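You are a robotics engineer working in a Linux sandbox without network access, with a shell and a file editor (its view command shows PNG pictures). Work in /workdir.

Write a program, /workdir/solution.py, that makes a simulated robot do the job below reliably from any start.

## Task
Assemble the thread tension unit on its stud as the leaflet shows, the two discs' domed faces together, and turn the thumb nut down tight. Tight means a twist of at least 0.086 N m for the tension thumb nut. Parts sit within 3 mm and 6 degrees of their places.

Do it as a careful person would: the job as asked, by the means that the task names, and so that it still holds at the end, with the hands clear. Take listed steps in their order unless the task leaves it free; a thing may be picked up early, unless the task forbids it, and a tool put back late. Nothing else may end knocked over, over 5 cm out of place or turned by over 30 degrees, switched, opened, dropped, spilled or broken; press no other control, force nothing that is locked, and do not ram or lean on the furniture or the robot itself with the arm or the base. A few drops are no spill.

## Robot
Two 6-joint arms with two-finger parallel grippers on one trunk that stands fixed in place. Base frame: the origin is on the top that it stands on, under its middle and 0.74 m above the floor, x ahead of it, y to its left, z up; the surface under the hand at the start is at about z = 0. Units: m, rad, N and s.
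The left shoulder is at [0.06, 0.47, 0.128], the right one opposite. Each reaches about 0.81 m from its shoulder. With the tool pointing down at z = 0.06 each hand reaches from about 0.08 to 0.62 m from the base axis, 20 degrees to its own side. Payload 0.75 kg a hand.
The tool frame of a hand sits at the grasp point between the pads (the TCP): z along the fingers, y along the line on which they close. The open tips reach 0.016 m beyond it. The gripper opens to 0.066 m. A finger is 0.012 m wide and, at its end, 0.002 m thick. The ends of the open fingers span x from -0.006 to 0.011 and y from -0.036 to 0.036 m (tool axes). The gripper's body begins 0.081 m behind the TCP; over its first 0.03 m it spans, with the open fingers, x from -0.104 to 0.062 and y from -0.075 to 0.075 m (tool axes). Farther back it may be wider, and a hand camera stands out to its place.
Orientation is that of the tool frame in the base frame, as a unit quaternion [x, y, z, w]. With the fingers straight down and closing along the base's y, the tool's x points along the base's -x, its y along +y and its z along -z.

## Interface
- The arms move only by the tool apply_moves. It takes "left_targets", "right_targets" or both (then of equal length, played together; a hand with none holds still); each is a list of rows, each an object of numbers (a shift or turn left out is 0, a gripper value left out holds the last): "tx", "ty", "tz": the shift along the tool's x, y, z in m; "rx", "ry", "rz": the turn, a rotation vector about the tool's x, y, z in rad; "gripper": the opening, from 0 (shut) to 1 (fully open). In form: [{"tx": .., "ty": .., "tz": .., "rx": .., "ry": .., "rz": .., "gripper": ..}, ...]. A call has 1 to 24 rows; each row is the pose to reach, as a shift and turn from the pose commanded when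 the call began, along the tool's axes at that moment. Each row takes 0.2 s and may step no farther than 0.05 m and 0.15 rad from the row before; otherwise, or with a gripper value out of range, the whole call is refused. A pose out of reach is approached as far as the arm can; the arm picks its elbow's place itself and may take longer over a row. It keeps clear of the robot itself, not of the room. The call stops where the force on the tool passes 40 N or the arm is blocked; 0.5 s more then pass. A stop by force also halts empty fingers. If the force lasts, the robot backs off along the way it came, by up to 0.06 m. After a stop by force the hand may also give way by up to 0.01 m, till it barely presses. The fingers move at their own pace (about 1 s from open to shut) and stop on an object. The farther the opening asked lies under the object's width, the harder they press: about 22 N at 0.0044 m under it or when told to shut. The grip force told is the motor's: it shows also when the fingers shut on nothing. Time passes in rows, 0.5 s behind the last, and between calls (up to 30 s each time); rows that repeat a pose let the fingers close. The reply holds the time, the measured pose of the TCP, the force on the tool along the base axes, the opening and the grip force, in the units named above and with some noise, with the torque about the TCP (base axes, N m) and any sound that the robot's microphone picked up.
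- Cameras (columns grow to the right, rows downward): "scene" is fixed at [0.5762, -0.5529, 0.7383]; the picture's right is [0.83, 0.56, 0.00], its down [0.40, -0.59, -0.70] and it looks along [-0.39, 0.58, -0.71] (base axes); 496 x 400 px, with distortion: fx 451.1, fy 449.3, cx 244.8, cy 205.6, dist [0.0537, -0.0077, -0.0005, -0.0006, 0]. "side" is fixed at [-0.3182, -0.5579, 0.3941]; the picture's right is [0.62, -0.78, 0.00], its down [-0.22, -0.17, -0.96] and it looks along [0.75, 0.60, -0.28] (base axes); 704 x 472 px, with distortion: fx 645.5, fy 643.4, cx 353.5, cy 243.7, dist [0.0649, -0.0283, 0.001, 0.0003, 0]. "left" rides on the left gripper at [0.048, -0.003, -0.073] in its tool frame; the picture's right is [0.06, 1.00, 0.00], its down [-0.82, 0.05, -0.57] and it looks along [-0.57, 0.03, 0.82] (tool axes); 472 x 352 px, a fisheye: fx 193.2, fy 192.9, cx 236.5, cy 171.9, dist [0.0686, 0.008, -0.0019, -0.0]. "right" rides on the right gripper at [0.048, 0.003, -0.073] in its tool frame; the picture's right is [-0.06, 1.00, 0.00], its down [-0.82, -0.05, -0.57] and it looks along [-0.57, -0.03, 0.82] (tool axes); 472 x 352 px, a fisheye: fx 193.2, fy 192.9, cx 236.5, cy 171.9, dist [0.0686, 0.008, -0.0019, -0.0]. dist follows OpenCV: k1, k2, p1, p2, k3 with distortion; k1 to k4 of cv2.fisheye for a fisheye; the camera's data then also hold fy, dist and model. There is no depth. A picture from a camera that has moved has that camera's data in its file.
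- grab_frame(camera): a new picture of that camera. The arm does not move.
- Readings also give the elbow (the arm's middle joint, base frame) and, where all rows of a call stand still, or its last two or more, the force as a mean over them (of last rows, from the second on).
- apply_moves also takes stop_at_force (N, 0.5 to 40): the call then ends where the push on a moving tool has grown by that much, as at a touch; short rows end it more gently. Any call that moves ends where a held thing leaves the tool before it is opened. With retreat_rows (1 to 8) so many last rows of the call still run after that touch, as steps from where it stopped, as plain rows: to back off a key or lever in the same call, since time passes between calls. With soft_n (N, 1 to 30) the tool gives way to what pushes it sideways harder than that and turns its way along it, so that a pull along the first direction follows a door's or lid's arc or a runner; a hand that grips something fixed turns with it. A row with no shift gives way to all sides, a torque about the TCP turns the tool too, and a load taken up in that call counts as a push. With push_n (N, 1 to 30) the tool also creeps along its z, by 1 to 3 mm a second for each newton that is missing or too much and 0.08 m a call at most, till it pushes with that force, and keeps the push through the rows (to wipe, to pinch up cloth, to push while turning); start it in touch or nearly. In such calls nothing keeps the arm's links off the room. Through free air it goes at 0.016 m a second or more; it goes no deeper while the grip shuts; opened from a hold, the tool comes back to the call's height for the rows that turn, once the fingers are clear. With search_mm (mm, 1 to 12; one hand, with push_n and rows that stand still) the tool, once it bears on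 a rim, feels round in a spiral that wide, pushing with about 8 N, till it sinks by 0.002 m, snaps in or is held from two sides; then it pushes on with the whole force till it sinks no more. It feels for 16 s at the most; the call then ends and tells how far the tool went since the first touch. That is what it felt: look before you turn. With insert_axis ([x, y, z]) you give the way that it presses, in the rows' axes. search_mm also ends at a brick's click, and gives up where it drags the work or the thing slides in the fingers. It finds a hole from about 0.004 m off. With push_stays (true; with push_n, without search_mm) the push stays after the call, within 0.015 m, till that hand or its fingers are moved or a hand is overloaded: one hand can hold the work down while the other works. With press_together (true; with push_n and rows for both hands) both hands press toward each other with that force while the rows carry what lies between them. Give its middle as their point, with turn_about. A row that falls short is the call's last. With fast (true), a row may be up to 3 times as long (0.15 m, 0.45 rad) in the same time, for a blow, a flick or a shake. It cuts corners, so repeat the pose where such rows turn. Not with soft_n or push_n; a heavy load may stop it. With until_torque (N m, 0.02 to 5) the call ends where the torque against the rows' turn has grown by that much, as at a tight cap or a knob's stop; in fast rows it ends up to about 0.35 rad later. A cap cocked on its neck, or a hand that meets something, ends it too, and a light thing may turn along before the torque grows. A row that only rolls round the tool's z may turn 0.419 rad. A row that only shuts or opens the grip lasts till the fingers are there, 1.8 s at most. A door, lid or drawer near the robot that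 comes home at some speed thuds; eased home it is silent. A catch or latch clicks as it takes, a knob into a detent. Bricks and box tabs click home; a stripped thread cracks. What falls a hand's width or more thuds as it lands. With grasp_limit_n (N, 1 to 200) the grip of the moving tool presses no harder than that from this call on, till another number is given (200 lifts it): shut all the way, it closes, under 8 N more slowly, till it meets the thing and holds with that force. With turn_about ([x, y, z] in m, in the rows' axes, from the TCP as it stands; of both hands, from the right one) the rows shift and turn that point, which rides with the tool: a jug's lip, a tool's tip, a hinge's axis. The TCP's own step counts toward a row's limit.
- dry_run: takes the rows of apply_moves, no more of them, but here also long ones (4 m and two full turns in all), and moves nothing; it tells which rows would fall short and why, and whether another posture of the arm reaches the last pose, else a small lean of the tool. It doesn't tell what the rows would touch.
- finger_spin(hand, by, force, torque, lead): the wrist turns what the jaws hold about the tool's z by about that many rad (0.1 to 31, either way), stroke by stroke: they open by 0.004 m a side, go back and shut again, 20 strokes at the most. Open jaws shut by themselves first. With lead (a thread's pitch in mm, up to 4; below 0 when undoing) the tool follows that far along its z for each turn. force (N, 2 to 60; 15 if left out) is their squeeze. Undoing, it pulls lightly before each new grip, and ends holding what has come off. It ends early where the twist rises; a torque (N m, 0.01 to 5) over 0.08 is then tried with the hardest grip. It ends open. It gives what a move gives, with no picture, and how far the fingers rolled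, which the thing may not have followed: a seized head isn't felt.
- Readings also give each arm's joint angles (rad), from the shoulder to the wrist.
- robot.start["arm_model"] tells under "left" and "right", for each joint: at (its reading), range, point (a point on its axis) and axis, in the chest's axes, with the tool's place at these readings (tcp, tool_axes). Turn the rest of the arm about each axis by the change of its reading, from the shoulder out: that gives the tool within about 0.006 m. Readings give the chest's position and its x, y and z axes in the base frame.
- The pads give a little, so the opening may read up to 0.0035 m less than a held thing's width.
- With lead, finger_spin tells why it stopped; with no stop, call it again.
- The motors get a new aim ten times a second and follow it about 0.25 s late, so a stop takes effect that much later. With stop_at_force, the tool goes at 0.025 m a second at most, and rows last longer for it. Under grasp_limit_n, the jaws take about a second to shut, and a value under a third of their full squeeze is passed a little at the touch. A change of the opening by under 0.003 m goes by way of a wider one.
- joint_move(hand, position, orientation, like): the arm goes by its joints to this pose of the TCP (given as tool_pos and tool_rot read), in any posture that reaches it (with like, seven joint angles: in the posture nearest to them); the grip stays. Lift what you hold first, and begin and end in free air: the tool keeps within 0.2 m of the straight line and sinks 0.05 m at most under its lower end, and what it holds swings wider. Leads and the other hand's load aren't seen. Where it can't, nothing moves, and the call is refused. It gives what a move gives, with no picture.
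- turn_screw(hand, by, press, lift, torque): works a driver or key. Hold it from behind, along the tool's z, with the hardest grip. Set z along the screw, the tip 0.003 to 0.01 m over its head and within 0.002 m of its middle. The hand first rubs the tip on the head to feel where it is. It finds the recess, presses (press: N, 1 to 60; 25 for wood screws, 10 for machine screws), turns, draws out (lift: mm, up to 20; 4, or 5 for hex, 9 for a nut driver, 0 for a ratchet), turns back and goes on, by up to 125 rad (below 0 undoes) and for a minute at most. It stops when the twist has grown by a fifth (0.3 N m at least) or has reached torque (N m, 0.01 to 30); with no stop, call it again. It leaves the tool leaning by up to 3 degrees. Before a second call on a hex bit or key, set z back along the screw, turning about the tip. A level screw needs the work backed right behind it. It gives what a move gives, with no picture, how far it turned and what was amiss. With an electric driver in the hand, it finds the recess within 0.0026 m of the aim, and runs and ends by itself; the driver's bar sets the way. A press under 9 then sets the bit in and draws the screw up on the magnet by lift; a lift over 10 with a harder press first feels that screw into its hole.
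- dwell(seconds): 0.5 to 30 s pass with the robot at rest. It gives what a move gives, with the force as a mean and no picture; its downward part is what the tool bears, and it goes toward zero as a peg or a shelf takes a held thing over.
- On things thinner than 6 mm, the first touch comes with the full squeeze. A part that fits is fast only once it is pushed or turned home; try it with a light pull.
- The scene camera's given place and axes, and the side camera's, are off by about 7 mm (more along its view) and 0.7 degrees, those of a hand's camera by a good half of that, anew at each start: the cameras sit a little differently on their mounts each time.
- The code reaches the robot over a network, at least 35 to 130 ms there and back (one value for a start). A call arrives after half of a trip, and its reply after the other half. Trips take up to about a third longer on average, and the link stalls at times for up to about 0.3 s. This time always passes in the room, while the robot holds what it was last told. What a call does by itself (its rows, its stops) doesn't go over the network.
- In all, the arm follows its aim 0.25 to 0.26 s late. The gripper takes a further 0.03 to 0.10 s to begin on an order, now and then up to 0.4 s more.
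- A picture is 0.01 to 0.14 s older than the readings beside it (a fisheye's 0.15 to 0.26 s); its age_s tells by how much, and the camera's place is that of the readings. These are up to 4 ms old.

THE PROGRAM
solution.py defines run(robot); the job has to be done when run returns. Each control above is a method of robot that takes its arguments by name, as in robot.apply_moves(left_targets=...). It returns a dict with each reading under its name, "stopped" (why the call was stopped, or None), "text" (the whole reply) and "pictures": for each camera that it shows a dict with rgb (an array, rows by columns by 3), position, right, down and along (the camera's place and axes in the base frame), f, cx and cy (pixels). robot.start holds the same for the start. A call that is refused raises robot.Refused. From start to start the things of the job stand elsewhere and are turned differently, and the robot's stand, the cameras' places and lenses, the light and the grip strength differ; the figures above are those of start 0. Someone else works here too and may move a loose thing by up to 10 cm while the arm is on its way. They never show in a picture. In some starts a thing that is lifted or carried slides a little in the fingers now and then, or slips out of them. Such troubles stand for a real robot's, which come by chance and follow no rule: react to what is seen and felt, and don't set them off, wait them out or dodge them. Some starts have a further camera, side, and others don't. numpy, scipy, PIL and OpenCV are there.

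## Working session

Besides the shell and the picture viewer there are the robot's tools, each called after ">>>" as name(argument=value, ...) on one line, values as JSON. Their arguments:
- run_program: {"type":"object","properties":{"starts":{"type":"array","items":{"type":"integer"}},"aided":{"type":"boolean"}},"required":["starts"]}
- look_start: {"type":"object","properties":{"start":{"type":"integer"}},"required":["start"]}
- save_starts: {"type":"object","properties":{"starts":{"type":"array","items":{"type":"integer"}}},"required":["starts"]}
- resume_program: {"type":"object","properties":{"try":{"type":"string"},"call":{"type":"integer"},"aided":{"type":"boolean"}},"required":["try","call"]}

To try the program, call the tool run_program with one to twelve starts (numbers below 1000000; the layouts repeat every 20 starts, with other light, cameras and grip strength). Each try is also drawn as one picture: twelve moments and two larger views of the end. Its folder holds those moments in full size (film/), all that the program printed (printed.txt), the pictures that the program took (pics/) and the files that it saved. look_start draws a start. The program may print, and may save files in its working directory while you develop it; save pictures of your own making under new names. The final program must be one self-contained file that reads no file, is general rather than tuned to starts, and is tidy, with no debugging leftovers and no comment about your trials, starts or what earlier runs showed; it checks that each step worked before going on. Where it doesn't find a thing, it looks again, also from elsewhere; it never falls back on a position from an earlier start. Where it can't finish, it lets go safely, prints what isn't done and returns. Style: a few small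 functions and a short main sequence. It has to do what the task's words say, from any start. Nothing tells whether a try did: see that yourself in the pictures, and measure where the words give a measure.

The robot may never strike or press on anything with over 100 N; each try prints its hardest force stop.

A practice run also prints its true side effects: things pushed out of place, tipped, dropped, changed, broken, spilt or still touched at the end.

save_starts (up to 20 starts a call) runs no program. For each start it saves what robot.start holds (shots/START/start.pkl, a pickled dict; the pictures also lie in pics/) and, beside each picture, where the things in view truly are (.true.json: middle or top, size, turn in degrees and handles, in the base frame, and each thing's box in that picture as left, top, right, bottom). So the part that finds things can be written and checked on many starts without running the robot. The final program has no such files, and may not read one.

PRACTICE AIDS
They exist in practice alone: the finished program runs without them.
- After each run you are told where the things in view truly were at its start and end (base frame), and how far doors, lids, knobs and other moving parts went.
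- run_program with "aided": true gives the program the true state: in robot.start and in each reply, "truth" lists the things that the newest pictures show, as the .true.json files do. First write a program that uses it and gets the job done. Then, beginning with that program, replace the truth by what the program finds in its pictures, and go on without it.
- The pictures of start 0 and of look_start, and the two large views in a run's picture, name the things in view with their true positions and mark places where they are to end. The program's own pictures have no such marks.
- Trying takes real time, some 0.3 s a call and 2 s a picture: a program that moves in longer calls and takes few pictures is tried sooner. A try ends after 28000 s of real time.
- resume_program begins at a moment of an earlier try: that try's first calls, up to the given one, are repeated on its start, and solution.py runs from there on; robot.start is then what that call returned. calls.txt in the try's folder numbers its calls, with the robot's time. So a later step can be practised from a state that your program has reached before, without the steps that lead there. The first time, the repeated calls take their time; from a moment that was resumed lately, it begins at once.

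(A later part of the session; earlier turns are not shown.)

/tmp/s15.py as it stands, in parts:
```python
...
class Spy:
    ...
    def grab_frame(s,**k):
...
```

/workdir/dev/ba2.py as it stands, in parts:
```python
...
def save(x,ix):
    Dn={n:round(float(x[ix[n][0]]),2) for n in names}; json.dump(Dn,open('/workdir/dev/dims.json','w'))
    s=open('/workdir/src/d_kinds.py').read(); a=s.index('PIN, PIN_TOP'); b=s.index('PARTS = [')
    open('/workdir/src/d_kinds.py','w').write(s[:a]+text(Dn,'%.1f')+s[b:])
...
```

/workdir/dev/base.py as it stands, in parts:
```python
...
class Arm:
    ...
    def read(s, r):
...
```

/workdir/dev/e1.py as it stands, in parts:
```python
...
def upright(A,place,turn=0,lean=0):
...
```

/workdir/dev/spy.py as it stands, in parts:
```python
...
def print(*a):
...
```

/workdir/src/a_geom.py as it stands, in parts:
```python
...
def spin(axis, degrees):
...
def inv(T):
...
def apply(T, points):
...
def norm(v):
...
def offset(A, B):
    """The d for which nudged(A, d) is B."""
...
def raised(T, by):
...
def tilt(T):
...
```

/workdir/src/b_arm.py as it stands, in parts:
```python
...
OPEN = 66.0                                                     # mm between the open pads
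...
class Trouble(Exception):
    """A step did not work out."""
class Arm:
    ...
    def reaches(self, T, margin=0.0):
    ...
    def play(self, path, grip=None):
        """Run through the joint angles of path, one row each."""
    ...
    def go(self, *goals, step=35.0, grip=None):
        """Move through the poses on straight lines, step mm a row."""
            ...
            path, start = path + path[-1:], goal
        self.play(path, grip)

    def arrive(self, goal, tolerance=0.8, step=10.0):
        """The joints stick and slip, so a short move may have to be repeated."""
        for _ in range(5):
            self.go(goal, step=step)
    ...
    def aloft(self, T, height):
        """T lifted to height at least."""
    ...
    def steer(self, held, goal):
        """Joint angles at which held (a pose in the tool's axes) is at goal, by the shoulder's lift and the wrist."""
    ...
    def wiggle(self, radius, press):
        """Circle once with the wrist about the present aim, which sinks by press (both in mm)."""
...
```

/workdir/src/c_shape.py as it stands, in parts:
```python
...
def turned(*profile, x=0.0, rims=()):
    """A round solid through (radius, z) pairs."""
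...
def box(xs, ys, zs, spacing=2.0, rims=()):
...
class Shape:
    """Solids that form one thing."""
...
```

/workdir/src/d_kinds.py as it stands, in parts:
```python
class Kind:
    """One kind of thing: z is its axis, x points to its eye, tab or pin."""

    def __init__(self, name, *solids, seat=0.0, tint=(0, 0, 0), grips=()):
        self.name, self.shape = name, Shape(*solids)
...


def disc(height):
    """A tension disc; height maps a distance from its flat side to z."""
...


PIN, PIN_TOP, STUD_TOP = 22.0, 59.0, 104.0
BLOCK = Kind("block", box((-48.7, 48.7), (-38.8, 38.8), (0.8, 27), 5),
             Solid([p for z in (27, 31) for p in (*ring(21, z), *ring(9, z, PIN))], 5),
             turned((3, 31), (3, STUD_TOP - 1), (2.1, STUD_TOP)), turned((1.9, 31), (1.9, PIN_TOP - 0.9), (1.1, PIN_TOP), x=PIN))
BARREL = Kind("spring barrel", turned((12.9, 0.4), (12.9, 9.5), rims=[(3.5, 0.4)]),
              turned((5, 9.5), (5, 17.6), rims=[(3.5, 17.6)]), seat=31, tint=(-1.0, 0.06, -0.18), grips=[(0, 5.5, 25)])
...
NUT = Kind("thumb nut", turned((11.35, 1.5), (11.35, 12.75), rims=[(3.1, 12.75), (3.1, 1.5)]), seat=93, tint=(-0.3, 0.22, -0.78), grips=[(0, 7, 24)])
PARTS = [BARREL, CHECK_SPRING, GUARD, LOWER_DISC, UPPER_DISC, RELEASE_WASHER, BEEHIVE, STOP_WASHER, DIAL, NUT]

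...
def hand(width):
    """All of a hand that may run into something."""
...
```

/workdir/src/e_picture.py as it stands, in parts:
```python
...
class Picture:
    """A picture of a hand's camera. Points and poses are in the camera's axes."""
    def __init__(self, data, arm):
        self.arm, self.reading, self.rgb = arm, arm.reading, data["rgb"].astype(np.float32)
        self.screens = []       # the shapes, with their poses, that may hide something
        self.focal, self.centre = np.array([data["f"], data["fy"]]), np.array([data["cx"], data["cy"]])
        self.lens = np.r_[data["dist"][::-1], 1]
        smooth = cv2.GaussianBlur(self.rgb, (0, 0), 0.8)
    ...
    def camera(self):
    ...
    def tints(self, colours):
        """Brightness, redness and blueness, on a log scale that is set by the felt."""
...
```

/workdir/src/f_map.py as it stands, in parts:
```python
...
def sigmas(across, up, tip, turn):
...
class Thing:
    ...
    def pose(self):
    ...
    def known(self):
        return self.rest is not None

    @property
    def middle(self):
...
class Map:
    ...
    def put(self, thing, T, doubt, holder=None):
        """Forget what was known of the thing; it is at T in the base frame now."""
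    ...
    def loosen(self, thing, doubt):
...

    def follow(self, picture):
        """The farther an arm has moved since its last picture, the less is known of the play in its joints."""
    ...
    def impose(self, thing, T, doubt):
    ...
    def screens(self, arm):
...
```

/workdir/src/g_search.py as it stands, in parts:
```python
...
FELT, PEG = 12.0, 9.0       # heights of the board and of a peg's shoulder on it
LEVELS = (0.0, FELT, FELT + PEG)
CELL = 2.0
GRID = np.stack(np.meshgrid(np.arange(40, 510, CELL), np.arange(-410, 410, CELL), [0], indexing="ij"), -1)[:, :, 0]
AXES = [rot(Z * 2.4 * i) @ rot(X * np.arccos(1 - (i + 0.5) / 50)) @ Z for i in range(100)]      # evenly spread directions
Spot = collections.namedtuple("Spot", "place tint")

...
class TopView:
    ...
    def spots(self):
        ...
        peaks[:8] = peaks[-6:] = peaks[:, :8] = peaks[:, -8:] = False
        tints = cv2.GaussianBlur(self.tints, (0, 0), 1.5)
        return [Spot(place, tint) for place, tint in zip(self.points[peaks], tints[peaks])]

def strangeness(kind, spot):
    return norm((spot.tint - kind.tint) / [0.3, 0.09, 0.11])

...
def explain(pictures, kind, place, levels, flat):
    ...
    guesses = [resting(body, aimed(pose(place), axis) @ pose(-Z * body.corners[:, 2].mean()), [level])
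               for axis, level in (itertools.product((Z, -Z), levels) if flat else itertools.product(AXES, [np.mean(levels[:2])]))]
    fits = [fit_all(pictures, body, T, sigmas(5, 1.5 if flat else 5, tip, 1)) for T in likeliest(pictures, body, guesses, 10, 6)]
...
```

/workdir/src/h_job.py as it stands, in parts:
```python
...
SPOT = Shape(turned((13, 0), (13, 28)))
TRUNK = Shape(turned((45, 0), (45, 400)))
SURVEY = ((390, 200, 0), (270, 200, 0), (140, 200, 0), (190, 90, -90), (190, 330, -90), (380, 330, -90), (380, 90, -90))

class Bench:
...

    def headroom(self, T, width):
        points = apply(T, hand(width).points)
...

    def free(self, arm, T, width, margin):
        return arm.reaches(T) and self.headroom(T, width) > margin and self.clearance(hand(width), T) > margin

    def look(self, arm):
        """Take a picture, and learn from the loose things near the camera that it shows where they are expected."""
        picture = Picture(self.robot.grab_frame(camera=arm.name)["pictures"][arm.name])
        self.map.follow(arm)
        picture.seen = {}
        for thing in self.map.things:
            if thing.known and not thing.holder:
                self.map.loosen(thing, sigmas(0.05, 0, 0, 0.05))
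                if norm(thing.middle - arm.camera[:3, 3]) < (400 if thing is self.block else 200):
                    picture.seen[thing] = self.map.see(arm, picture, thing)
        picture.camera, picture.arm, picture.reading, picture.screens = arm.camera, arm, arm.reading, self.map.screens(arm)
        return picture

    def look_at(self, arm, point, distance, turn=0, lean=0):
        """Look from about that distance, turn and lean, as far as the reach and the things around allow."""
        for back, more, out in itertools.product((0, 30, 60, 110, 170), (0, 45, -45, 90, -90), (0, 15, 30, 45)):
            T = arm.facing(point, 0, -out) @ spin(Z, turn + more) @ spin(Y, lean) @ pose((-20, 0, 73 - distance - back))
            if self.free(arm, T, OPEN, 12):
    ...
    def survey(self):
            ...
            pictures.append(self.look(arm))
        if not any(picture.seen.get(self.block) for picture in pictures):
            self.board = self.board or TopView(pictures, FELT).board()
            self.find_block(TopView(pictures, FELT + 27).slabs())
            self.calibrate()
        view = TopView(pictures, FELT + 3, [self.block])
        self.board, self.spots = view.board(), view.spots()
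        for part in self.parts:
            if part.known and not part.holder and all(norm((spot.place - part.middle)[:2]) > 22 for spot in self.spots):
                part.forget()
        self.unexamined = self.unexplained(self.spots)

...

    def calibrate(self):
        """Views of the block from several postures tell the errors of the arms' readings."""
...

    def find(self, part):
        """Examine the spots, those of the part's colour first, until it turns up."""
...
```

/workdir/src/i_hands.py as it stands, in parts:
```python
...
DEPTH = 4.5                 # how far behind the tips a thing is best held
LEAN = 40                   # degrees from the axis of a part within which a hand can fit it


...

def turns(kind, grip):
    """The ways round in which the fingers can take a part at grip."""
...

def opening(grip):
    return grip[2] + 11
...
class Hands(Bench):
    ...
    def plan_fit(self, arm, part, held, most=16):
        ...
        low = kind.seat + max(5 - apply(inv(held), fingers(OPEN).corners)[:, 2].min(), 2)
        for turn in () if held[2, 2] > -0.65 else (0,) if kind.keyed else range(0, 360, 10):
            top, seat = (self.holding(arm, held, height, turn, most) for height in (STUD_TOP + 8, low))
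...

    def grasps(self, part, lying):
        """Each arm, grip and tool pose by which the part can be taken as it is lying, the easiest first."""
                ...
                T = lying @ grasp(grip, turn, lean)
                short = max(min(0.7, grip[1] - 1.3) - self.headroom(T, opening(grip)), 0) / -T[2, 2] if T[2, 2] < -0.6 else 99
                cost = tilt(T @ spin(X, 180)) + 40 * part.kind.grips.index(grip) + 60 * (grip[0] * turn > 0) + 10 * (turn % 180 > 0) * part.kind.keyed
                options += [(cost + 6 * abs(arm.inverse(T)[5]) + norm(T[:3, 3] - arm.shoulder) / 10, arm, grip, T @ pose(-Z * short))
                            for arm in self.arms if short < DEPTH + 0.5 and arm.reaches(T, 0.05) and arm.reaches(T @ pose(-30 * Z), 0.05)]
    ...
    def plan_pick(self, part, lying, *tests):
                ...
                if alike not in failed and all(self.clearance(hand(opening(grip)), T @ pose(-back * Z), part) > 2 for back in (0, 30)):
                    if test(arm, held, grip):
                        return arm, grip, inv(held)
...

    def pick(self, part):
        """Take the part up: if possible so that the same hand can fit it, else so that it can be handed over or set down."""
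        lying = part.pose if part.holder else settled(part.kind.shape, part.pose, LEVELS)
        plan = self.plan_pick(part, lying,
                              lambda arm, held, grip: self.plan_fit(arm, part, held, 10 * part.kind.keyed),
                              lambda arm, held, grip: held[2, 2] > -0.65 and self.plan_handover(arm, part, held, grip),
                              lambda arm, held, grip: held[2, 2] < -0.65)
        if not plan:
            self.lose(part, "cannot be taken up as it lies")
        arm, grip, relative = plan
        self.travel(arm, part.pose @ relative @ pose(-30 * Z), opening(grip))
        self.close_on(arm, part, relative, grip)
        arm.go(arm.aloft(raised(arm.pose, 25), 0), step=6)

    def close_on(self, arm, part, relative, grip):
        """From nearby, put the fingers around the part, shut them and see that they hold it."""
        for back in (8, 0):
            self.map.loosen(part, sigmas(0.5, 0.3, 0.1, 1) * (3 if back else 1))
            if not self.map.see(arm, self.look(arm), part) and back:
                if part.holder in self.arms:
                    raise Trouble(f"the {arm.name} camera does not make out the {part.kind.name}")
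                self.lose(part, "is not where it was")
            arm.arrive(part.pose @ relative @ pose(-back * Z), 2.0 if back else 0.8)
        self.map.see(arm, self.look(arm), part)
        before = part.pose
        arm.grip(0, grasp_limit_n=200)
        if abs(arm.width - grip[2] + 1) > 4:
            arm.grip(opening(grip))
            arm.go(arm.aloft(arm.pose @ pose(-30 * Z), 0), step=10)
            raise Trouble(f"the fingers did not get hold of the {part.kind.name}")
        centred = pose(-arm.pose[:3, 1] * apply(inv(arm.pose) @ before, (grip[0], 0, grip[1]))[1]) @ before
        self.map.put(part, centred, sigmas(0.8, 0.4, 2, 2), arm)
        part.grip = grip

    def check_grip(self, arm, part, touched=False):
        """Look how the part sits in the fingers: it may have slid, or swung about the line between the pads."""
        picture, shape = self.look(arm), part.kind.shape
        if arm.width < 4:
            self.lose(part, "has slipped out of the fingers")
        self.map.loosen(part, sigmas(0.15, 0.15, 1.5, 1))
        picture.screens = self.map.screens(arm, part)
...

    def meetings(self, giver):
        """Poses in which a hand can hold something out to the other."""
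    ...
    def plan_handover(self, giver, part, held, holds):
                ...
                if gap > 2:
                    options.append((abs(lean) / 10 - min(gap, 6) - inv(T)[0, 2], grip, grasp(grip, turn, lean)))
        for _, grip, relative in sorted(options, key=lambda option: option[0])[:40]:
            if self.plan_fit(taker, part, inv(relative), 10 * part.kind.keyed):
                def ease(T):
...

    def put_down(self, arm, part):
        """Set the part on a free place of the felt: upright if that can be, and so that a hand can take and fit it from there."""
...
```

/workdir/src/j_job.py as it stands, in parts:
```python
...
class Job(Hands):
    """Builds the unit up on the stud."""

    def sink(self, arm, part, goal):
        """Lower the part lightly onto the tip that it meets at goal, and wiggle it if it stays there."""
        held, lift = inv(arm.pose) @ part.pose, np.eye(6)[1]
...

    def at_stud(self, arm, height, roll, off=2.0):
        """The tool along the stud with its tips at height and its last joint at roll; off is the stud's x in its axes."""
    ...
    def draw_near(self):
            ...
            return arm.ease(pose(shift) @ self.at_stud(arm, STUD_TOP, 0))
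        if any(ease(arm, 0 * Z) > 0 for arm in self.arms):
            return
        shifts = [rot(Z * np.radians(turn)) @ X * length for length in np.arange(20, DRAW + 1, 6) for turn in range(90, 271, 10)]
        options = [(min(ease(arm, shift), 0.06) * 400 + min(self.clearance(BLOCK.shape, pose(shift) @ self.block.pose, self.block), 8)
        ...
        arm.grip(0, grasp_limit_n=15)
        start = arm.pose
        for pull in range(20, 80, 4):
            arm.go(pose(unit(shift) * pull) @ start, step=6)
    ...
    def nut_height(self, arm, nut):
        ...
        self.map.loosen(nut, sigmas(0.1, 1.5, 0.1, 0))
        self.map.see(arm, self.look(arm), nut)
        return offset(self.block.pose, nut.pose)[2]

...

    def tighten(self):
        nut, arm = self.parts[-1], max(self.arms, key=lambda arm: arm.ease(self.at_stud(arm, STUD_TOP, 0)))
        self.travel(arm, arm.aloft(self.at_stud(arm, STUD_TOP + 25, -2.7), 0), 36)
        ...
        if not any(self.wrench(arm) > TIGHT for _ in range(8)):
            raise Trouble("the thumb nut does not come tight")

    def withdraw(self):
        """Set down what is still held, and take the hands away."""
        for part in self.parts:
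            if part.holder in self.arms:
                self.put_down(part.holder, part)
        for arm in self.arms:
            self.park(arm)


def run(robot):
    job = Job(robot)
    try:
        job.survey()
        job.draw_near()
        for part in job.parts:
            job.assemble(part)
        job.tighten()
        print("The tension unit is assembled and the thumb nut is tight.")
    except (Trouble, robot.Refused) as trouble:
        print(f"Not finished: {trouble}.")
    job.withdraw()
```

View /workdir/v/a.png

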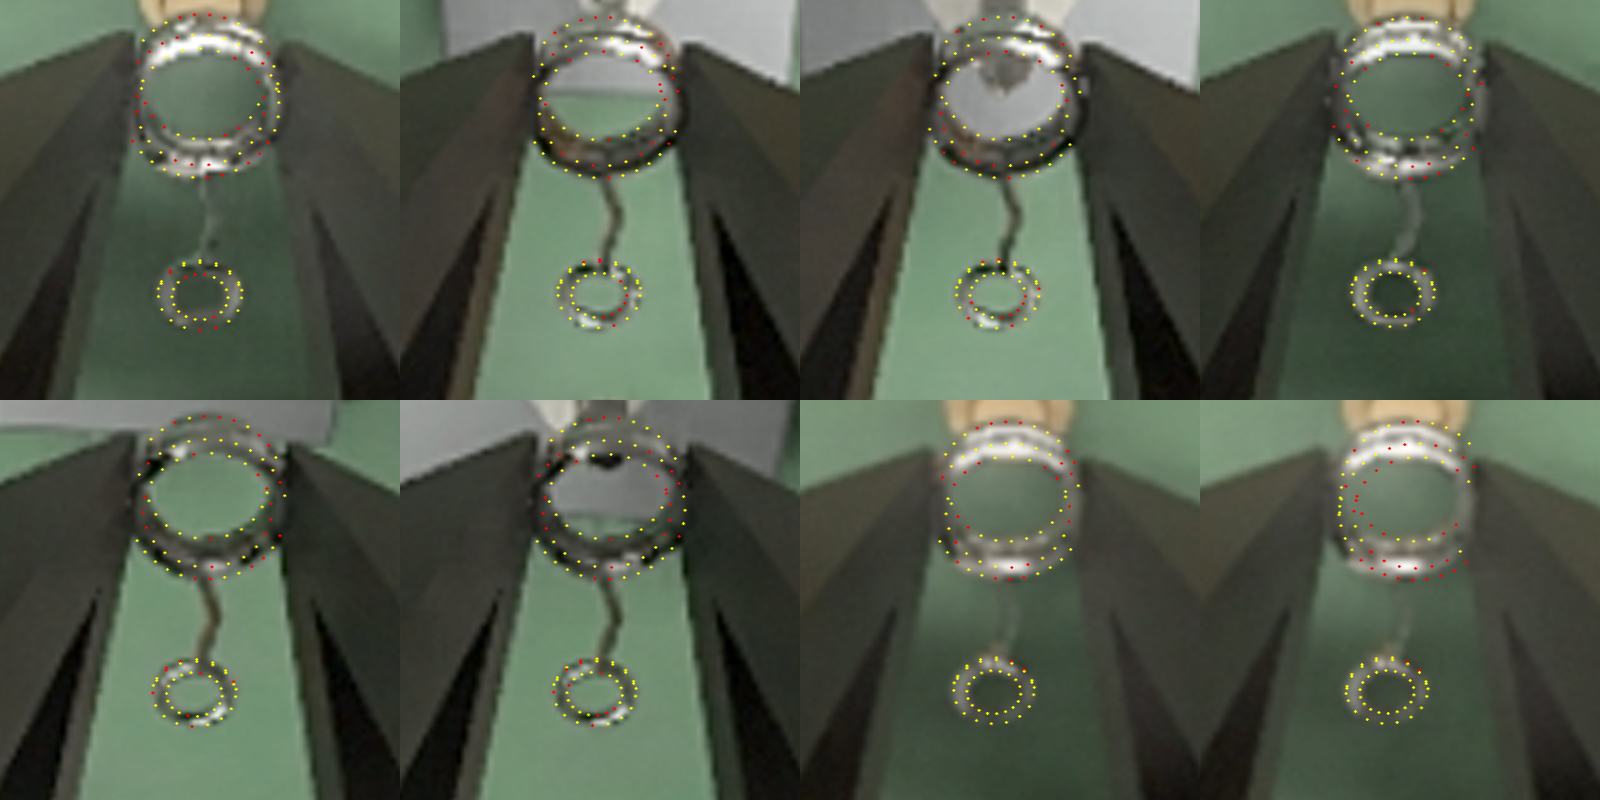

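```bash
cd /workdir; cat > dev/ed.py <<'E'
def sub(fn,a,b):
    fn='/workdir/src/'+fn; s=open(fn).read(); assert s.count(a)==1,(fn,s.count(a),a); open(fn,'w').write(s.replace(a,b))
def between(fn,a,b,new):
    fn='/workdir/src/'+fn; s=open(fn).read(); i=s.index(a); j=s.index(b,i) if b else len(s); open(fn,'w').write(s[:i]+new+s[j:])
E
python3 - <<'E'
exec(open('/workdir/dev/ed.py').read())
sub('b_arm.py','''        self.play(path, grip)

    def arrive''','''        self.play(path, grip)
        if norm(self.pose[:3, 3] - goals[-1][:3, 3]) > 8:       # held back on the way
            self.aim = None

    def arrive''')
f='d_kinds.py'
between(f,'BARREL = Kind(','PARTS = [','''BARREL = Kind("spring barrel", turned((12.9, 0.4), (12.9, 9.5), rims=[(3.5, 0.4)]), turned((5, 9.5), (5, 17.6), rims=[(3.5, 17.6)]),
              seat=31, looks=(-1.0, 0.06, -0.18, 0.89), grips=[(0, 5.5, 25)])
CHECK_SPRING = Kind("check spring", turned((7.5, 1.0), (7.5, 6.7), rims=[(6.15, 6.7), (6.15, 1.0)]),
                    turned((4.35, 6.8), (4.35, 7.2), x=PIN, rims=[(3, 7.2)]),
                    seat=41, looks=(0.06, 0.08, -0.24, 0.72), grips=[(0, 5.5, 15)], eye=6.5)
GUARD = Kind("thread guard", turned((14.9, 0), (14.9, 1.7), rims=[(3.9, 1.7), (3.9, 0)]),
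             box((10, 29), (-5.9, 5.9), (0, 1.7), rims=[(2.8, 1.7, PIN), (2.8, 0, PIN)]), box((28.5, 29.9), (-5.9, 5.9), (0, 12.5)),
             seat=49.5, looks=(-0.05, 0.17, -0.58, 0.87), grips=[(28.7, 6, 12), (0, 1, 30)], eye=0.0)
LOWER_DISC = Kind("lower disc", disc(lambda z: z), seat=51, looks=(-0.17, 0.08, -0.17, 0.96), grips=[(0, 0.8, 30)])
UPPER_DISC = Kind("upper disc", disc(lambda z: 4 - z), seat=55, looks=(-0.17, 0.08, -0.17, 0.96), grips=[(0, 3, 30)])
RELEASE_WASHER = Kind("release washer", turned((10.8, 0.6), (10.8, 3.7), rims=[(3.5, 3.7), (3.5, 0.6)]),
                      seat=59, looks=(-0.25, 0.34, -0.48, 0.9), grips=[(0, 2, 21)])
BEEHIVE = Kind("beehive spring", turned((9.1, 0.4), (9.6, 1.1), (5.7, 12.7), (4.8, 13.3), rims=[(4.55, 13.3)]),
               seat=63, looks=(-0.55, -0.11, 0.08, 0.63), grips=[(0, 1.5, 20)])
STOP_WASHER = Kind("stop washer", turned((9, 0.7), (9, 3.3), rims=[(3.45, 3.3), (3.45, 0.7)]),
                   seat=77, looks=(-1.0, 0.05, -0.22, 0.52), grips=[(0, 2, 18)])
DIAL = Kind("numbered dial", turned((17.45, 0.5), (14.7, 11.8), rims=[(3.5, 11.8), (3.5, 0.5)]),
            seat=81, looks=(0.12, 0.02, -0.12, 0.99), grips=[(0, 2, 34)])
NUT = Kind("thumb nut", turned((11.35, 1.5), (11.35, 12.75), rims=[(3.1, 12.75), (3.1, 1.5)]),
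           seat=93, looks=(-0.3, 0.22, -0.78, 0.91), grips=[(0, 7, 24)])
''')
between(f,'    def __init__(self, name','def disc(','''    def __init__(self, name, *solids, seat=0.0, looks=None, grips=(), eye=None):
        self.name, self.shape = name, Shape(*solids)
        self.seat = seat        # its height in the assembly, over the foot of the block
        self.looks = looks      # its tints as seen from above, and how much it stands out
        self.grips = grips      # x, z and width of the places to hold it by, the best first
        self.eye = eye          # the z of its hole for the pin, if it has one
        self.keyed = eye is not None
        self.radius = self.shape.corners[:, 1].max()
        self.middle = (self.shape.corners.min(0) + self.shape.corners.max(0)) / 2


''')
f='f_map.py'
sub(f,'        return self.rest is not None\n','        return self.rest is not None and getattr(self.holder, "known", True)\n')
sub(f,'''    def follow(self, picture):''','''    def sway(self, thing, T):
        """The thing may have moved about as far as to T, or the opposite way."""
        way = offset(thing.pose, T)
        self.cov[np.ix_(self.slots[thing], self.slots[thing])] += np.outer(way, way)

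    def follow(self, picture):''')
f='g_search.py'
sub(f,'LEVELS = (0.0, FELT, FELT + PEG)\n','')
sub(f,'"place tint")','"place looks")')
sub(f,'''        tints = cv2.GaussianBlur(self.tints, (0, 0), 1.5)
        return [Spot(place, tint) for place, tint in zip(self.points[peaks], tints[peaks])]''','''        looks = np.dstack([cv2.GaussianBlur(self.tints, (0, 0), 1.5), odd])
        return list(map(Spot, self.points[peaks], looks[peaks]))''')
sub(f,'norm((spot.tint - kind.tint) / [0.3, 0.09, 0.11])','norm((spot.looks - kind.looks) / [0.3, 0.09, 0.11, 0.14])')
sub(f,'itertools.product(AXES, [np.mean(levels[:2])]))]','itertools.product(AXES, [np.mean(levels[:2])]))]')
f='h_job.py'
sub(f,'TRUNK = Shape(turned((45, 0), (45, 400)))','TRUNK = Shape(turned((45, 0), (45, 400)))\nPEDESTAL = Shape(turned((80, 0), (80, 150)))')
between(f,'    def headroom(self','    def free(self','''    def levels(self, place):
        """The heights at which a part may stand near place: on the bench, on the felt or on a peg."""
        gap = self.board.gap(place)
        return [0.0] * int(gap > -20) + [FELT, FELT + PEG] * int(gap < 20)

    def headroom(self, T, width):
        points = apply(T, hand(width).points)
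        return (points[:, 2] - self.ground(points)).min()

    def clearance(self, shape, T, but=None):
        """About how far shape at T is from the robot, from all things but one, and from the spots where something was seen."""
        things = [thing for thing in self.map.things if thing.known and thing.holder not in self.arms and thing is not but]
        others = [(thing.kind.shape, thing.pose) for thing in things] + [(TRUNK, pose())]
        others += [(PEDESTAL, pose(arm.shoulder * [1, 1, 0])) for arm in self.arms]
        others += [(SPOT, pose(spot.place * [1, 1, 0])) for spot in self.unexplained(self.spots)]
        return min([shape.gap(other, inv(T) @ place) for other, place in others
                    if norm(place[:2, 3] - T[:2, 3]) < 110 + 2 * other.corners[:, 1].max()], default=99)

    def unexplained(self, spots):
        middles = [part.middle for part in self.parts if part.known and not part.holder]
        return [spot for spot in spots if all(norm((spot.place - middle)[:2]) > 22 for middle in middles)]

''')
between(f,'    def look(self','    def look_at(self','''    def look(self, arm):
        picture = Picture(self.robot.grab_frame(camera=arm.name)["pictures"][arm.name], arm)
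        picture.screens = self.map.screens(arm)
        self.study(picture)
        picture.screens = self.map.screens(arm)
        return picture

    def study(self, picture):
        """Learn from the loose things near the camera that the picture shows where they are expected."""
        self.map.follow(picture)
        for thing in self.map.things:
            if thing.known and not thing.holder:
                self.map.loosen(thing, sigmas(0.05, 0, 0, 0.05))
                if norm(thing.middle - picture.camera[:3, 3]) < (400 if thing is self.block else 200):
                    picture.seen[thing] = self.map.see(picture, thing)

''')
sub('e_picture.py','''        self.screens = []       # the shapes, with their poses, that may hide something
''','''        self.screens = []       # the shapes, with their poses, that may hide something
        self.seen = {}          # the fits of the things that were looked for
''')
between(f,'        if not any(picture.seen.get(self.block)','        for part in self.parts:\n            if part.known and not part.holder and all','''        if not any(picture.seen.get(self.block) for picture in pictures):
            self.board = self.board or TopView(pictures, FELT).board()
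            self.find_block(TopView(pictures, FELT + 27).slabs())
            self.calibrate(pictures)
            for picture in pictures:
                picture.screens.append((BLOCK.shape, inv(picture.camera) @ self.block.pose))
        view = TopView(pictures, FELT + 3)
        self.board = view.board()
        self.spots = [spot for spot in view.spots() if norm((spot.place - self.nearest(spot.place).shoulder)[:2]) > 125]
''')
between(f,'    def calibrate(self','    def find(self','''    def calibrate(self, others):
        """Views of the block from several postures tell the errors of the arms' readings; they are trusted more each time round."""
        first, views = self.nearest(self.block.middle), ((230, 0, 0), (200, 75, -12), (200, -75, -12), (190, 0, -35), (180, 0, 12))
        self.map.slack = 3
        pictures = [self.look_at(arm, self.block.middle - 20 * Z, *view) for arm in (first, self.other(first)) for view in views]
        for self.map.slack in (1, 0):
            for picture in pictures + others:
                self.study(picture)
            if tilt(self.block.pose) < 5.5:
                level = self.ground(self.block.middle[None])
                self.map.impose(self.block, settled(BLOCK.shape, self.block.pose, level), sigmas(999, 0.1, 0.1, 999))
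            else:
                self.map.impose(self.block, resting(BLOCK.shape, self.block.pose, [0]), sigmas(999, 1, 99, 999))
        if any(sum(bool(picture.seen.get(self.block)) for picture in pictures if picture.arm is arm) < 3 for arm in self.arms):
            self.lose(self.block, "is not made out well enough")

    def examine(self, spot):
        """Look at a spot from three sides, and note the part that lies there."""
        arm, levels, found = self.nearest(spot.place), self.levels(spot.place), []
        pictures = [self.look_at(arm, spot.place, 125, *view) for view in ((0, -15), (100, -25), (-100, -25))]
        loose = sorted((part for part in self.parts if not part.holder), key=lambda part: strangeness(part.kind, spot))
        for flat, parts in ((True, loose[:5]), (False, [part for part in loose[:3] if strangeness(part.kind, spot) < 4])):
            found += [(explain(pictures, part.kind, spot.place, levels, flat), part) for part in parts]
            fit, part = max(found, key=lambda pair: pair[0].score * np.exp(-(strangeness(pair[1].kind, spot) / 5.5) ** 2 - 0.2 * pair[1].known))
            if fit.share > 0.62:
                break
        flat = abs(fit.pose[2, 2]) > 0.995
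        if fit.share > (0.5 if flat else 0.56):
            T = pose(fit.pose[:3, 3], settled(part.kind.shape, fit.pose, levels)[:3, :3])
            self.map.put(part, T, sigmas(2, 1.5, 1 if flat else 4, 2))

''')
f='i_hands.py'
sub(f,'''                short = max(min(0.7, grip[1] - 1.3) - self.headroom(T, opening(grip)), 0) / -T[2, 2] if T[2, 2] < -0.6 else 99
                cost = tilt(T @ spin(X, 180)) + 40 * part.kind.grips.index(grip) + 60 * (grip[0] * turn > 0) + 10 * (turn % 180 > 0) * part.kind.keyed
''','''                short = max(min(0.7, 2 * grip[1] - 3.3) - self.headroom(T, opening(grip)), 0) / -T[2, 2] if T[2, 2] < -0.6 else 99
                cost = tilt(T @ spin(X, 180)) + 40 * part.kind.grips.index(grip) + 60 * hidden(part.kind, grip, turn)
''')
sub(f,'''def opening(grip):''','''def hidden(kind, grip, turn):
    """0 to 1: how far the hole for the pin points away from the hand's camera."""
    return kind.keyed * abs(180 * (grip[0] < PIN) - abs(turn)) / 180


def opening(grip):''')
sub(f,'''options.append((abs(lean) / 10 - min(gap, 6) - inv(T)[0, 2], grip''','''options.append((abs(lean) / 10 - min(gap, 6) - inv(T)[0, 2] + 3 * hidden(part.kind, grip, turn), grip''')
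between(f,'    def pick(self','    def meetings(self','''    def pick(self, part):
        """Take the part up: if possible so that the same hand can fit it, else so that it can be handed over or set down."""
        loose = not part.holder
        lying = settled(part.kind.shape, part.pose, self.levels(part.middle)) if loose else part.pose
        plan = self.plan_pick(part, lying, self.can_fit, self.can_hand_over, lambda arm, part, held, grip: upright(held))
        if not plan:
            self.lose(part, "cannot be taken up as it lies")
        arm, grip, relative = plan
        self.travel(arm, part.pose @ relative @ pose(-30 * Z), opening(grip))
        self.close_on(arm, part, relative, grip)
        if loose:
            arm.go(arm.aloft(raised(arm.pose, 25), 0), step=6)

    def close_on(self, arm, part, relative, grip):
        """From nearby, put the fingers around the part, shut them and see that they hold it."""
        for back in (8, 0):
            self.map.loosen(part, sigmas(0.5, 0.3, 0.1, 1) * (3 if back else 1))
            if not self.find_again(arm, part) and back:
                if part.holder:
                    raise Trouble(f"the {arm.name} camera does not make out the {part.kind.name}")
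                self.lose(part, "is not where it was")
            arm.arrive(part.pose @ relative @ pose(-back * Z), 2.0 if back else 0.8)
        self.find_again(arm, part)
        before = part.pose
        arm.grip(0, grasp_limit_n=200)
        if abs(arm.width - grip[2] + 1) > 4:
            arm.grip(opening(grip))
            arm.go(arm.aloft(arm.pose @ pose(-30 * Z), 0), step=10)
            raise Trouble(f"the fingers did not get hold of the {part.kind.name}")
        part.grip = grip
        self.hold(arm, part, before)

    def find_again(self, arm, part):
        picture = self.look(arm)
        return self.map.see(picture, part) if part.holder else picture.seen.get(part)

    def hold(self, arm, part, T):
        """Note that the part is about at T, midway between the pads."""
        aside = apply(inv(arm.pose) @ T, (part.grip[0], 0, part.grip[1]))[1]
        self.map.put(part, pose(-aside * arm.pose[:3, 1]) @ T, sigmas(0.5, 0.5, 1.5, 2), arm)

    def swung(self, arm, part, degrees):
        """The held part's pose after a swing about the line between the pads."""
        pivot = pose(apply(part.pose, (part.grip[0], 0, part.grip[1])), arm.pose[:3, :3])
        return pivot @ spin(Y, degrees) @ inv(pivot) @ part.pose

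    def check_grip(self, arm, part, touched=False):
        """Look how the part sits in the fingers: it may have slid, swung or rolled."""
        def fit(T, doubt):
            found = picture.fit(part.kind.shape, inv(picture.camera) @ T, np.diag(doubt ** 2))
            return found._replace(pose=picture.camera @ found.pose)

        picture = self.look(arm)
        if arm.width < 4:
            self.lose(part, "has slipped out of the fingers")
        same = fit(part.pose, sigmas(0.6, 0.4, 2, 2))
        if touched or same.share < 0.6:
            rolls = (0, 8, -8, 16, -16, 24, -24) if part.kind.keyed and not part.grip[0] else (0,)
            guesses = [self.swung(arm, part, turn) @ spin(Z, roll) for turn in range(-72, 73, 6) for roll in rolls]
            fits = [fit(T, sigmas(0.8, 2.5, 3, 3)) for T in [part.pose] + likeliest([picture], part.kind.shape, guesses, 5, 6)]
            other = max(fits, key=lambda fit: fit.score - 7 * norm(offset(part.pose, fit.pose)[3:]))
            if other.score > same.score + 0.15 * abs(same.score) + 3 and other.share > 0.5:
                self.hold(arm, part, other.pose)
        self.map.loosen(part, sigmas(0.1, 0.15, 0.5, 1))
        self.map.sway(part, self.swung(arm, part, 3 if touched else 1))
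        self.map.see(picture, part)
        return picture

''')
sub(f,'if test(arm, held, grip):','if test(arm, part, held, grip):')
sub(f,'''    def grasps(self, part''','''    def can_fit(self, arm, part, held, grip):
        return self.plan_fit(arm, part, held, 10 * part.kind.keyed)

    def can_hand_over(self, arm, part, held, grip):
        return not upright(held) and self.plan_handover(arm, part, held, grip)

    def grasps(self, part''')
sub(f,'for turn in () if held[2, 2] > -0.65 else (0,) if kind.keyed','for turn in () if not upright(held) else (0,) if kind.keyed')
sub(f,'if self.plan_fit(taker, part, inv(relative), 10 * part.kind.keyed):','if self.can_fit(taker, part, inv(relative), grip):')
sub(f,"LEAN = 40                   # degrees from the axis of a part within which a hand can fit it\n","")
sub(f,'''def turns(kind, grip):''','''def upright(held):
    """Whether a part, held so in the tool's axes, has its top toward the hand."""
    return held[2, 2] < -0.65


def turns(kind, grip):''')
between(f,'    def put_down(self',None,'''    def put_down(self, arm, part, for_good=False):
        """Set the part on a free place of the felt: upright if that can be, and so that a hand can take and fit it from there."""
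        held = inv(arm.pose) @ part.pose
        places = sorted(GRID[::12, ::12].reshape(-1, 3), key=lambda place: norm(place - [280, 0, 0]))
        places = (place for place in places if self.board.gap(place) < -20 and self.clearance(SPOT, pose(place + FELT * Z)) > 35)
        for place, turn in itertools.product(itertools.islice(places, 8), range(0, 360, 30)):
            T = pose(place) @ spin(Z, turn) @ (inv(held) if upright(held) else spin(Y, 180))
            T = raised(T, 1 + FELT - min(apply(T @ held, part.kind.shape.corners)[:, 2].min(), apply(T, hand(OPEN).corners)[:, 2].min()))
            lying = resting(part.kind.shape, T @ held, [FELT])
            if self.free(arm, T, opening(part.grip), 0.5) and (for_good or not upright(held) or self.plan_pick(part, lying, self.can_fit)):
                self.travel(arm, arm.aloft(raised(T, 15), 0))
                arm.arrive(T, 1.5, step=3)
                arm.grip(opening(part.grip))
                self.map.put(part, lying, sigmas(2, 1, 1, 3))
                return arm.go(arm.aloft(T @ pose(-40 * Z), 0), step=10)
        raise Trouble(f"there is no place to set the {part.kind.name} down")
''')
f='j_job.py'
between(f,'    def sink(self','    def at_stud(self','''    def height(self, part):
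        return offset(self.block.pose, part.pose)[2]

    def over(self, part, x):
        """How high the part's hole for the stud (x = 0) or the pin lies, if it is in line with it."""
        hole = apply(inv(self.block.pose) @ part.pose, (x, 0, part.kind.eye if x else 0))
        return hole[2] if norm(hole[:2] - (x, 0)) < 3.8 else np.inf

    def sink(self, arm, part, goal, depth):
        """Centre the part over goal by the wrist, lower it to depth under goal by the shoulder, and wiggle it if it stays up."""
        held, lift = inv(arm.pose) @ part.pose, np.eye(6)[1]
        for _ in range(6):
            step = (arm.steer(held, goal) - arm.joints) * (1 - lift)
            if norm(step * [0, 0, 0, 200, 200, 25]) < 0.3:
                break
            arm.play([arm.joints + step] * 2)
        drop = (arm.steer(held, goal @ pose(-depth * Z)) - arm.joints) * lift
        arm.play([arm.joints + drop * share for share in (0.2, 0.4, 0.6, 0.8, 1, 1)])
        for radius in (1.4, 2.0, 2.4):
            if offset(goal, part.pose)[2] < 1.5 - depth:
                break
            arm.wiggle(radius, 0.6)
        self.check_grip(arm, part, touched=True)

    def carry(self, arm, part, height, turn):
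        return self.holding(arm, inv(arm.pose) @ part.pose, height, turn)

    def plan_again(self, arm, part):
        plan = self.plan_fit(arm, part, inv(arm.pose) @ part.pose)
        if not plan:
            raise Trouble(f"the {part.kind.name} has swung too far in the fingers")
        return plan

    def thread(self, arm, part, x):
        """Get the part over the tip of the stud (x = 0) or of the pin, feeling around if it does not go at once."""
        top, hole = (PIN_TOP, part.kind.eye) if x else (STUD_TOP, 0)
        for shift in ((0, 0), (0, 0), (0.7, 0), (-0.7, 0), (0, 0.6), (0, -0.6), (1.3, 0), (-1.3, 0)):
            turn, _ = self.plan_again(arm, part)
            arm.arrive(self.carry(arm, part, top - hole + 6, turn), 1.5)
            self.map.loosen(self.block, sigmas(0.3, 0, 0, 0.2))
            self.check_grip(arm, part, touched=bool(x))
            if self.height(part) > top - hole + 1:
                self.sink(arm, part, pose(arm.pose[:3, :2] @ shift) @ self.on_stud(top - hole, turn), 4.5)
                if self.over(part, x) < top - 2.2 and tilt(inv(self.block.pose) @ part.pose) < 22:
                    return
            arm.go(arm.aloft(pose(self.block.pose[:3, 2] * 8) @ arm.pose, 0), step=4)
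        raise Trouble(f"the {part.kind.name} does not go on")

    def lower(self, arm, part, height):
        """Slide a part that jams easily down in steps, and level it whenever it has swung."""
        for _ in range(10):
            way = min(self.height(part) - height, 10)
            if way < 2:
                break
            if tilt(inv(self.block.pose) @ part.pose) > 13:
                self.plan_again(arm, part)
                arm.go(self.carry(arm, part, self.height(part) + 1, 0), step=3)
            self.sink(arm, part, self.on_stud(self.height(part) - way / 2), way / 2)

    def fit(self, arm, part, turn):
        """Put the part on the stud, and a keyed one on the pin too; the nut is left on the stud's tip."""
        if self.over(part, 0) > STUD_TOP - 2:
            self.travel(arm, arm.aloft(self.on_stud(STUD_TOP + 35, turn) @ inv(part.pose) @ arm.pose, 0))
            self.map.loosen(self.block, sigmas(0.5, 0, 0, 0.5))
            if not self.check_grip(arm, part).seen[self.block]:
                self.lose(self.block, "is not where it was")
            self.thread(arm, part, 0)
        if part.kind.keyed:
            self.lower(arm, part, PIN_TOP - part.kind.eye + 8)
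            self.thread(arm, part, PIN)
        turn, release = self.plan_again(arm, part)
        if part.kind.keyed:
            self.lower(arm, part, release)
        elif part.kind is not NUT:
            arm.go(self.carry(arm, part, release, turn), step=3)
        rest = part.pose if part.kind is NUT else self.on_stud(part.kind.seat, turn)
        arm.grip(wide(part))
        self.map.put(part, rest, sigmas(0.5, 1, 2, 2), self.block)
        self.map.loosen(self.block, sigmas(0.7, 0, 0, 0.7))
        self.rise(arm)

    def seated(self, arm, part):
        """Look from two sides whether the part has come down to its seat; if not, note where it hangs."""
        kind = part.kind
        pictures = [self.look_at(arm, part.middle, 115, turn, -25) for turn in (-50, 50)]
        heights = np.arange(kind.seat, PIN_TOP + 6 if kind.keyed else STUD_TOP + 2, 3)
        slants = list(itertools.product(range(-45, 46, 9), range(-24, 25, 12))) if kind.keyed else [(0, 0)]
        guesses = [self.on_stud(height, turn) @ spin(Y, tip) for height in heights for turn, tip in slants]
        seat = fit_all(pictures, kind.shape, part.pose, sigmas(0.3, 0.5, 1, 1))
        best = ranked(fit_all(pictures, kind.shape, T, sigmas(1, 1.5, 5, 4)) for T in likeliest(pictures, kind.shape, guesses, 1, 4))[-1]
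        astray = np.abs(offset(part.pose, best.pose) / [4, 4, 4, 0.2, 0.2, 0.17 if kind.keyed else 9]).max() > 1
        if astray and best.share > 0.5 and best.score > seat.score + 6:
            self.map.put(part, best.pose, sigmas(1, 1.5, 4, 3), self.block)
            raise Trouble(f"the {kind.name} has not come down to its seat")
        if max(seat.share, best.share) < 0.35:
            self.lose(part, "is not on the stud")
        return True

    def advance(self, part):
        """Take the next step with the part; true once it is in its place."""
        if not self.block.known:
            self.survey()
        elif not part.known:
            self.find(part)
        elif part.holder is self.block and part.kind is NUT:
            return self.tighten(part)
        elif part.holder not in self.arms:
            self.pick(part)
        else:
            arm = part.holder
            self.check_grip(arm, part)
            held = inv(arm.pose) @ part.pose
            if plan := self.plan_fit(arm, part, held):
                self.fit(arm, part, plan[0])
                return part.kind is not NUT and self.seated(arm, part)
            if plan := self.can_hand_over(arm, part, held, part.grip):
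                self.hand_over(arm, part, *plan)
            else:
                self.put_down(arm, part)
        return False

    def persist(self, step, *arguments):
        """Repeat step until it reports success; a few troubles on the way are borne."""
        troubles = 0
        for _ in range(40):
            try:
                if step(*arguments):
                    return
            except (Trouble, self.robot.Refused) as trouble:
                troubles += 1
                if troubles == 8:
                    raise
                print(f"Trying again: {trouble}.")
        raise Trouble("there is no headway")

    def prepare(self):
        """Find the block, and have it within reach; true once that is done."""
        if not self.block.known:
            self.survey()
        elif self.drawn or any(arm.reaches(self.at_stud(arm, STUD_TOP, 0)) for arm in self.arms):
            return True
        else:
            self.draw_near()
        return False

''')
sub(f,'''        if any(ease(arm, 0 * Z) > 0 for arm in self.arms):
            return
''','')
sub(f,'''        start = arm.pose
        for pull''','''        start, self.drawn = arm.pose, True
        for pull''')
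sub(f,'''    """Builds the unit up on the stud."""
''','''    """Builds the unit up on the stud."""

    drawn = False       # whether the block has been pulled nearer
''')
sub(f,'''        self.map.see(arm, self.look(arm), nut)
        return offset(self.block.pose, nut.pose)[2]''','''        self.find_again(arm, nut)
        return self.height(nut)''')
sub(f,'''    def tighten(self):
        nut, arm = self.parts[-1], max(''','''    def tighten(self, nut):
        arm = max(''')
between(f,'''            raise Trouble("the thumb nut does not come tight")''',None,'''            raise Trouble("the thumb nut does not come tight")
        return True

    def withdraw(self):
        """Set down what is still held, and take the hands away."""
        steps = [functools.partial(self.put_down, part.holder, part, True) for part in self.parts if part.holder in self.arms]
        for step in steps + [functools.partial(self.park, arm) for arm in self.arms]:
            try:
                step()
            except (Trouble, self.robot.Refused) as trouble:
                print(f"While withdrawing: {trouble}.")


def run(robot):
    job = Job(robot)
    todo = list(job.parts)
    try:
        job.persist(job.prepare)
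        while todo:
            job.persist(job.advance, todo[0])
            todo.pop(0)
        print("The tension unit is assembled and the thumb nut is tight.")
    except (Trouble, robot.Refused) as trouble:
        print(f"Giving up, as {trouble}. Not done: {', '.join(part.kind.name for part in todo)}.")
    job.withdraw()
''')
E
grep -n "LEVELS\|\.height\b\|\.length\b\|\.tint\b" src/*.py | grep -v "self.height(" ; sed -n 1,200p dev/e4.py; cat dev/pl.py
```

```text
def run(robot):
    robot=Spy(robot); J=restore(robot,'015_start2',2); th=J.parts[-1]
    try:
        A=J.busy; J.look_at(A,th.middle,125,80,-25)
        J.pick(th); A=th.holder; J.fit(A,th)
        A.grip(34); J.map.put(th,th.pose,sigmas(.3,1,1,1),J.block)
        def at(q6,z,x):
            best=min(range(0,360,2),key=lambda t:abs(A.inverse(J.on_stud(z,t)@spin(Y,180)@pose((-x,0,-16)))[5]-q6))
            return J.on_stud(z,best)@spin(Y,180)@pose((-x,0,-16))
        for k in range(20):
            z=offset(J.block.pose,th.pose)[2]
            A.arrive(at(-2.7,z+4,2),1.0)
            if k%2: p=J.look(A); J.map.loosen(th,sigmas(.1,2,.1,0)); f=J.map.see(A,p,th); LOG[-1]['tag']='stroke'
            A.grip(0,grasp_limit_n=6)
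            r=A.send([np.r_[0,0,0,0,0,.3*(i+1)] for i in range(18)],until_torque=.05)
            print('z',round(z,1),'q6',A.reading[5].round(2),'tw',round(A.twist,3),round(A.width,1),A.force,bool(r['stopped']))
            if r['stopped']: A.take_aim()
            A.grip(34)
            if r['stopped']: break
            by=-2.7-A.reading[5]; A.send([np.r_[0,0,0,0,0,by*(i+1)/14] for i in range(14)])
        for n in (6,9,12,16,22,22,200,'spin'):
            J.map.loosen(J.block,sigmas(.5,0,0,.5)); J.look(A); print(tr(NUT),tr(BLOCK))
            A.arrive(at(-.5,97,3.4),.7)
            if n=='spin':
                r=A.note(robot.finger_spin(hand=A.name,by=1,force=15,torque=.12)); print(r['text'].split('chest axes')[1]); break
            A.grip(0,grasp_limit_n=n); print('N',n,round(A.width,1),end=': ')
            for j in range(3):
                r=A.send([np.r_[0,0,0,0,0,.05*(i+1)] for i in range(2)]+[np.r_[0,0,0,0,0,.1]]*3)
                print('lag',(A.inverse(A.aim)[5]-A.reading[5]).round(4),'tw',round(A.twist,3),round(A.width,1),r['text'].split('chest axes')[1].split('\n')[1:],end=' ')
            A.grip(34)
        J.look(A); print(tr(NUT),tr(BLOCK))
    finally: dump()
exec(open('/workdir/dev/lib.py').read())
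def world(n):
    J=Job(FakeRobot(shot(n))); d={}
    for f in glob.glob(f'/workdir/shots/{n}/pics/*.true.json'):
        for t in json.load(open(f))['things']:
            if truekind(t): d[truekind(t)]=t
    base={CHECK_SPRING:(274,205,25,0,0,8),LOWER_DISC:(355,140,23,0,0,4),UPPER_DISC:(355,220,23,0,0,4),RELEASE_WASHER:(265,-145,23,0,0,4),STOP_WASHER:(265,-300,23,0,0,4)}
    for k,v in base.items(): d.setdefault(k,dict(name=k.name,centre=np.array(v[:3])/1000,yaw=0,tilt=0,size=[0,0,v[5]/1000]))
    J.board=Solid([(x,y,z) for x in (190,510) for y in (-415,395) for z in (-12,12)],500)
    for th in J.map.things:
        t=d[th.kind]; T=truepose(t)
        if 0<t['tilt']<170:
            c=np.array(t['centre'])*1000; T=pose(c)@spin(Y,-t['tilt'])@pose(-c)@T
        J.map.put(th,T,sigmas(1,1,1,1))
    return J
if __name__=='__main__':
  for n in map(int,sys.argv[1:]):
    J=world(n); o=f'{n}: '; t0=time.time()
    e=[A.ease(J.at_stud(A,STUD_TOP,0)) for A in J.arms]
    if max(e)<=0:
        A=J.arms[0]; J.map.put(J.block,pose(unit((A.shoulder-J.block.middle)*[1,1,0])*43)@J.block.pose,sigmas(1,1,1,1)); o+='DRAG '
    for part in J.parts:
        lying=settled(part.kind.shape,part.pose,LEVELS); t1=time.time()
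        for i,test in enumerate((lambda arm, held, grip: J.plan_fit(arm, part, held, 10 * part.kind.keyed),lambda arm, held, grip: held[2, 2] > -0.65 and J.plan_handover(arm, part, held, grip),lambda arm, held, grip: held[2, 2] < -0.65)):
            plan=J.plan_pick(part,lying,test)
            if plan: break
        if plan:
            A,g,rel=plan; o+=f"{part.kind.name[:3]}:{A.name[0]}{180-tilt(rel):.0f}"+('g' if g is not part.kind.grips[0] else '')+['','HAND','PUT'][i]
            if i==0:
                turn,h=J.plan_fit(A,part,inv(rel)); tl=tilt(inv(J.block.pose)@J.holding(A,inv(rel),STUD_TOP+8,turn)@inv(rel)); o+=f'/t{tl:.0f}'*int(tl>1)+f'+{h-part.kind.seat:.0f}'
        else: o+=part.kind.name[:3]+':NONE'
        o+=f'({time.time()-t1:.0f}s) ' if time.time()-t1>3 else ' '
        J.map.put(part,J.on_stud(part.kind.seat),sigmas(1,1,1,1),J.block)
    print(o,flush=True)
```

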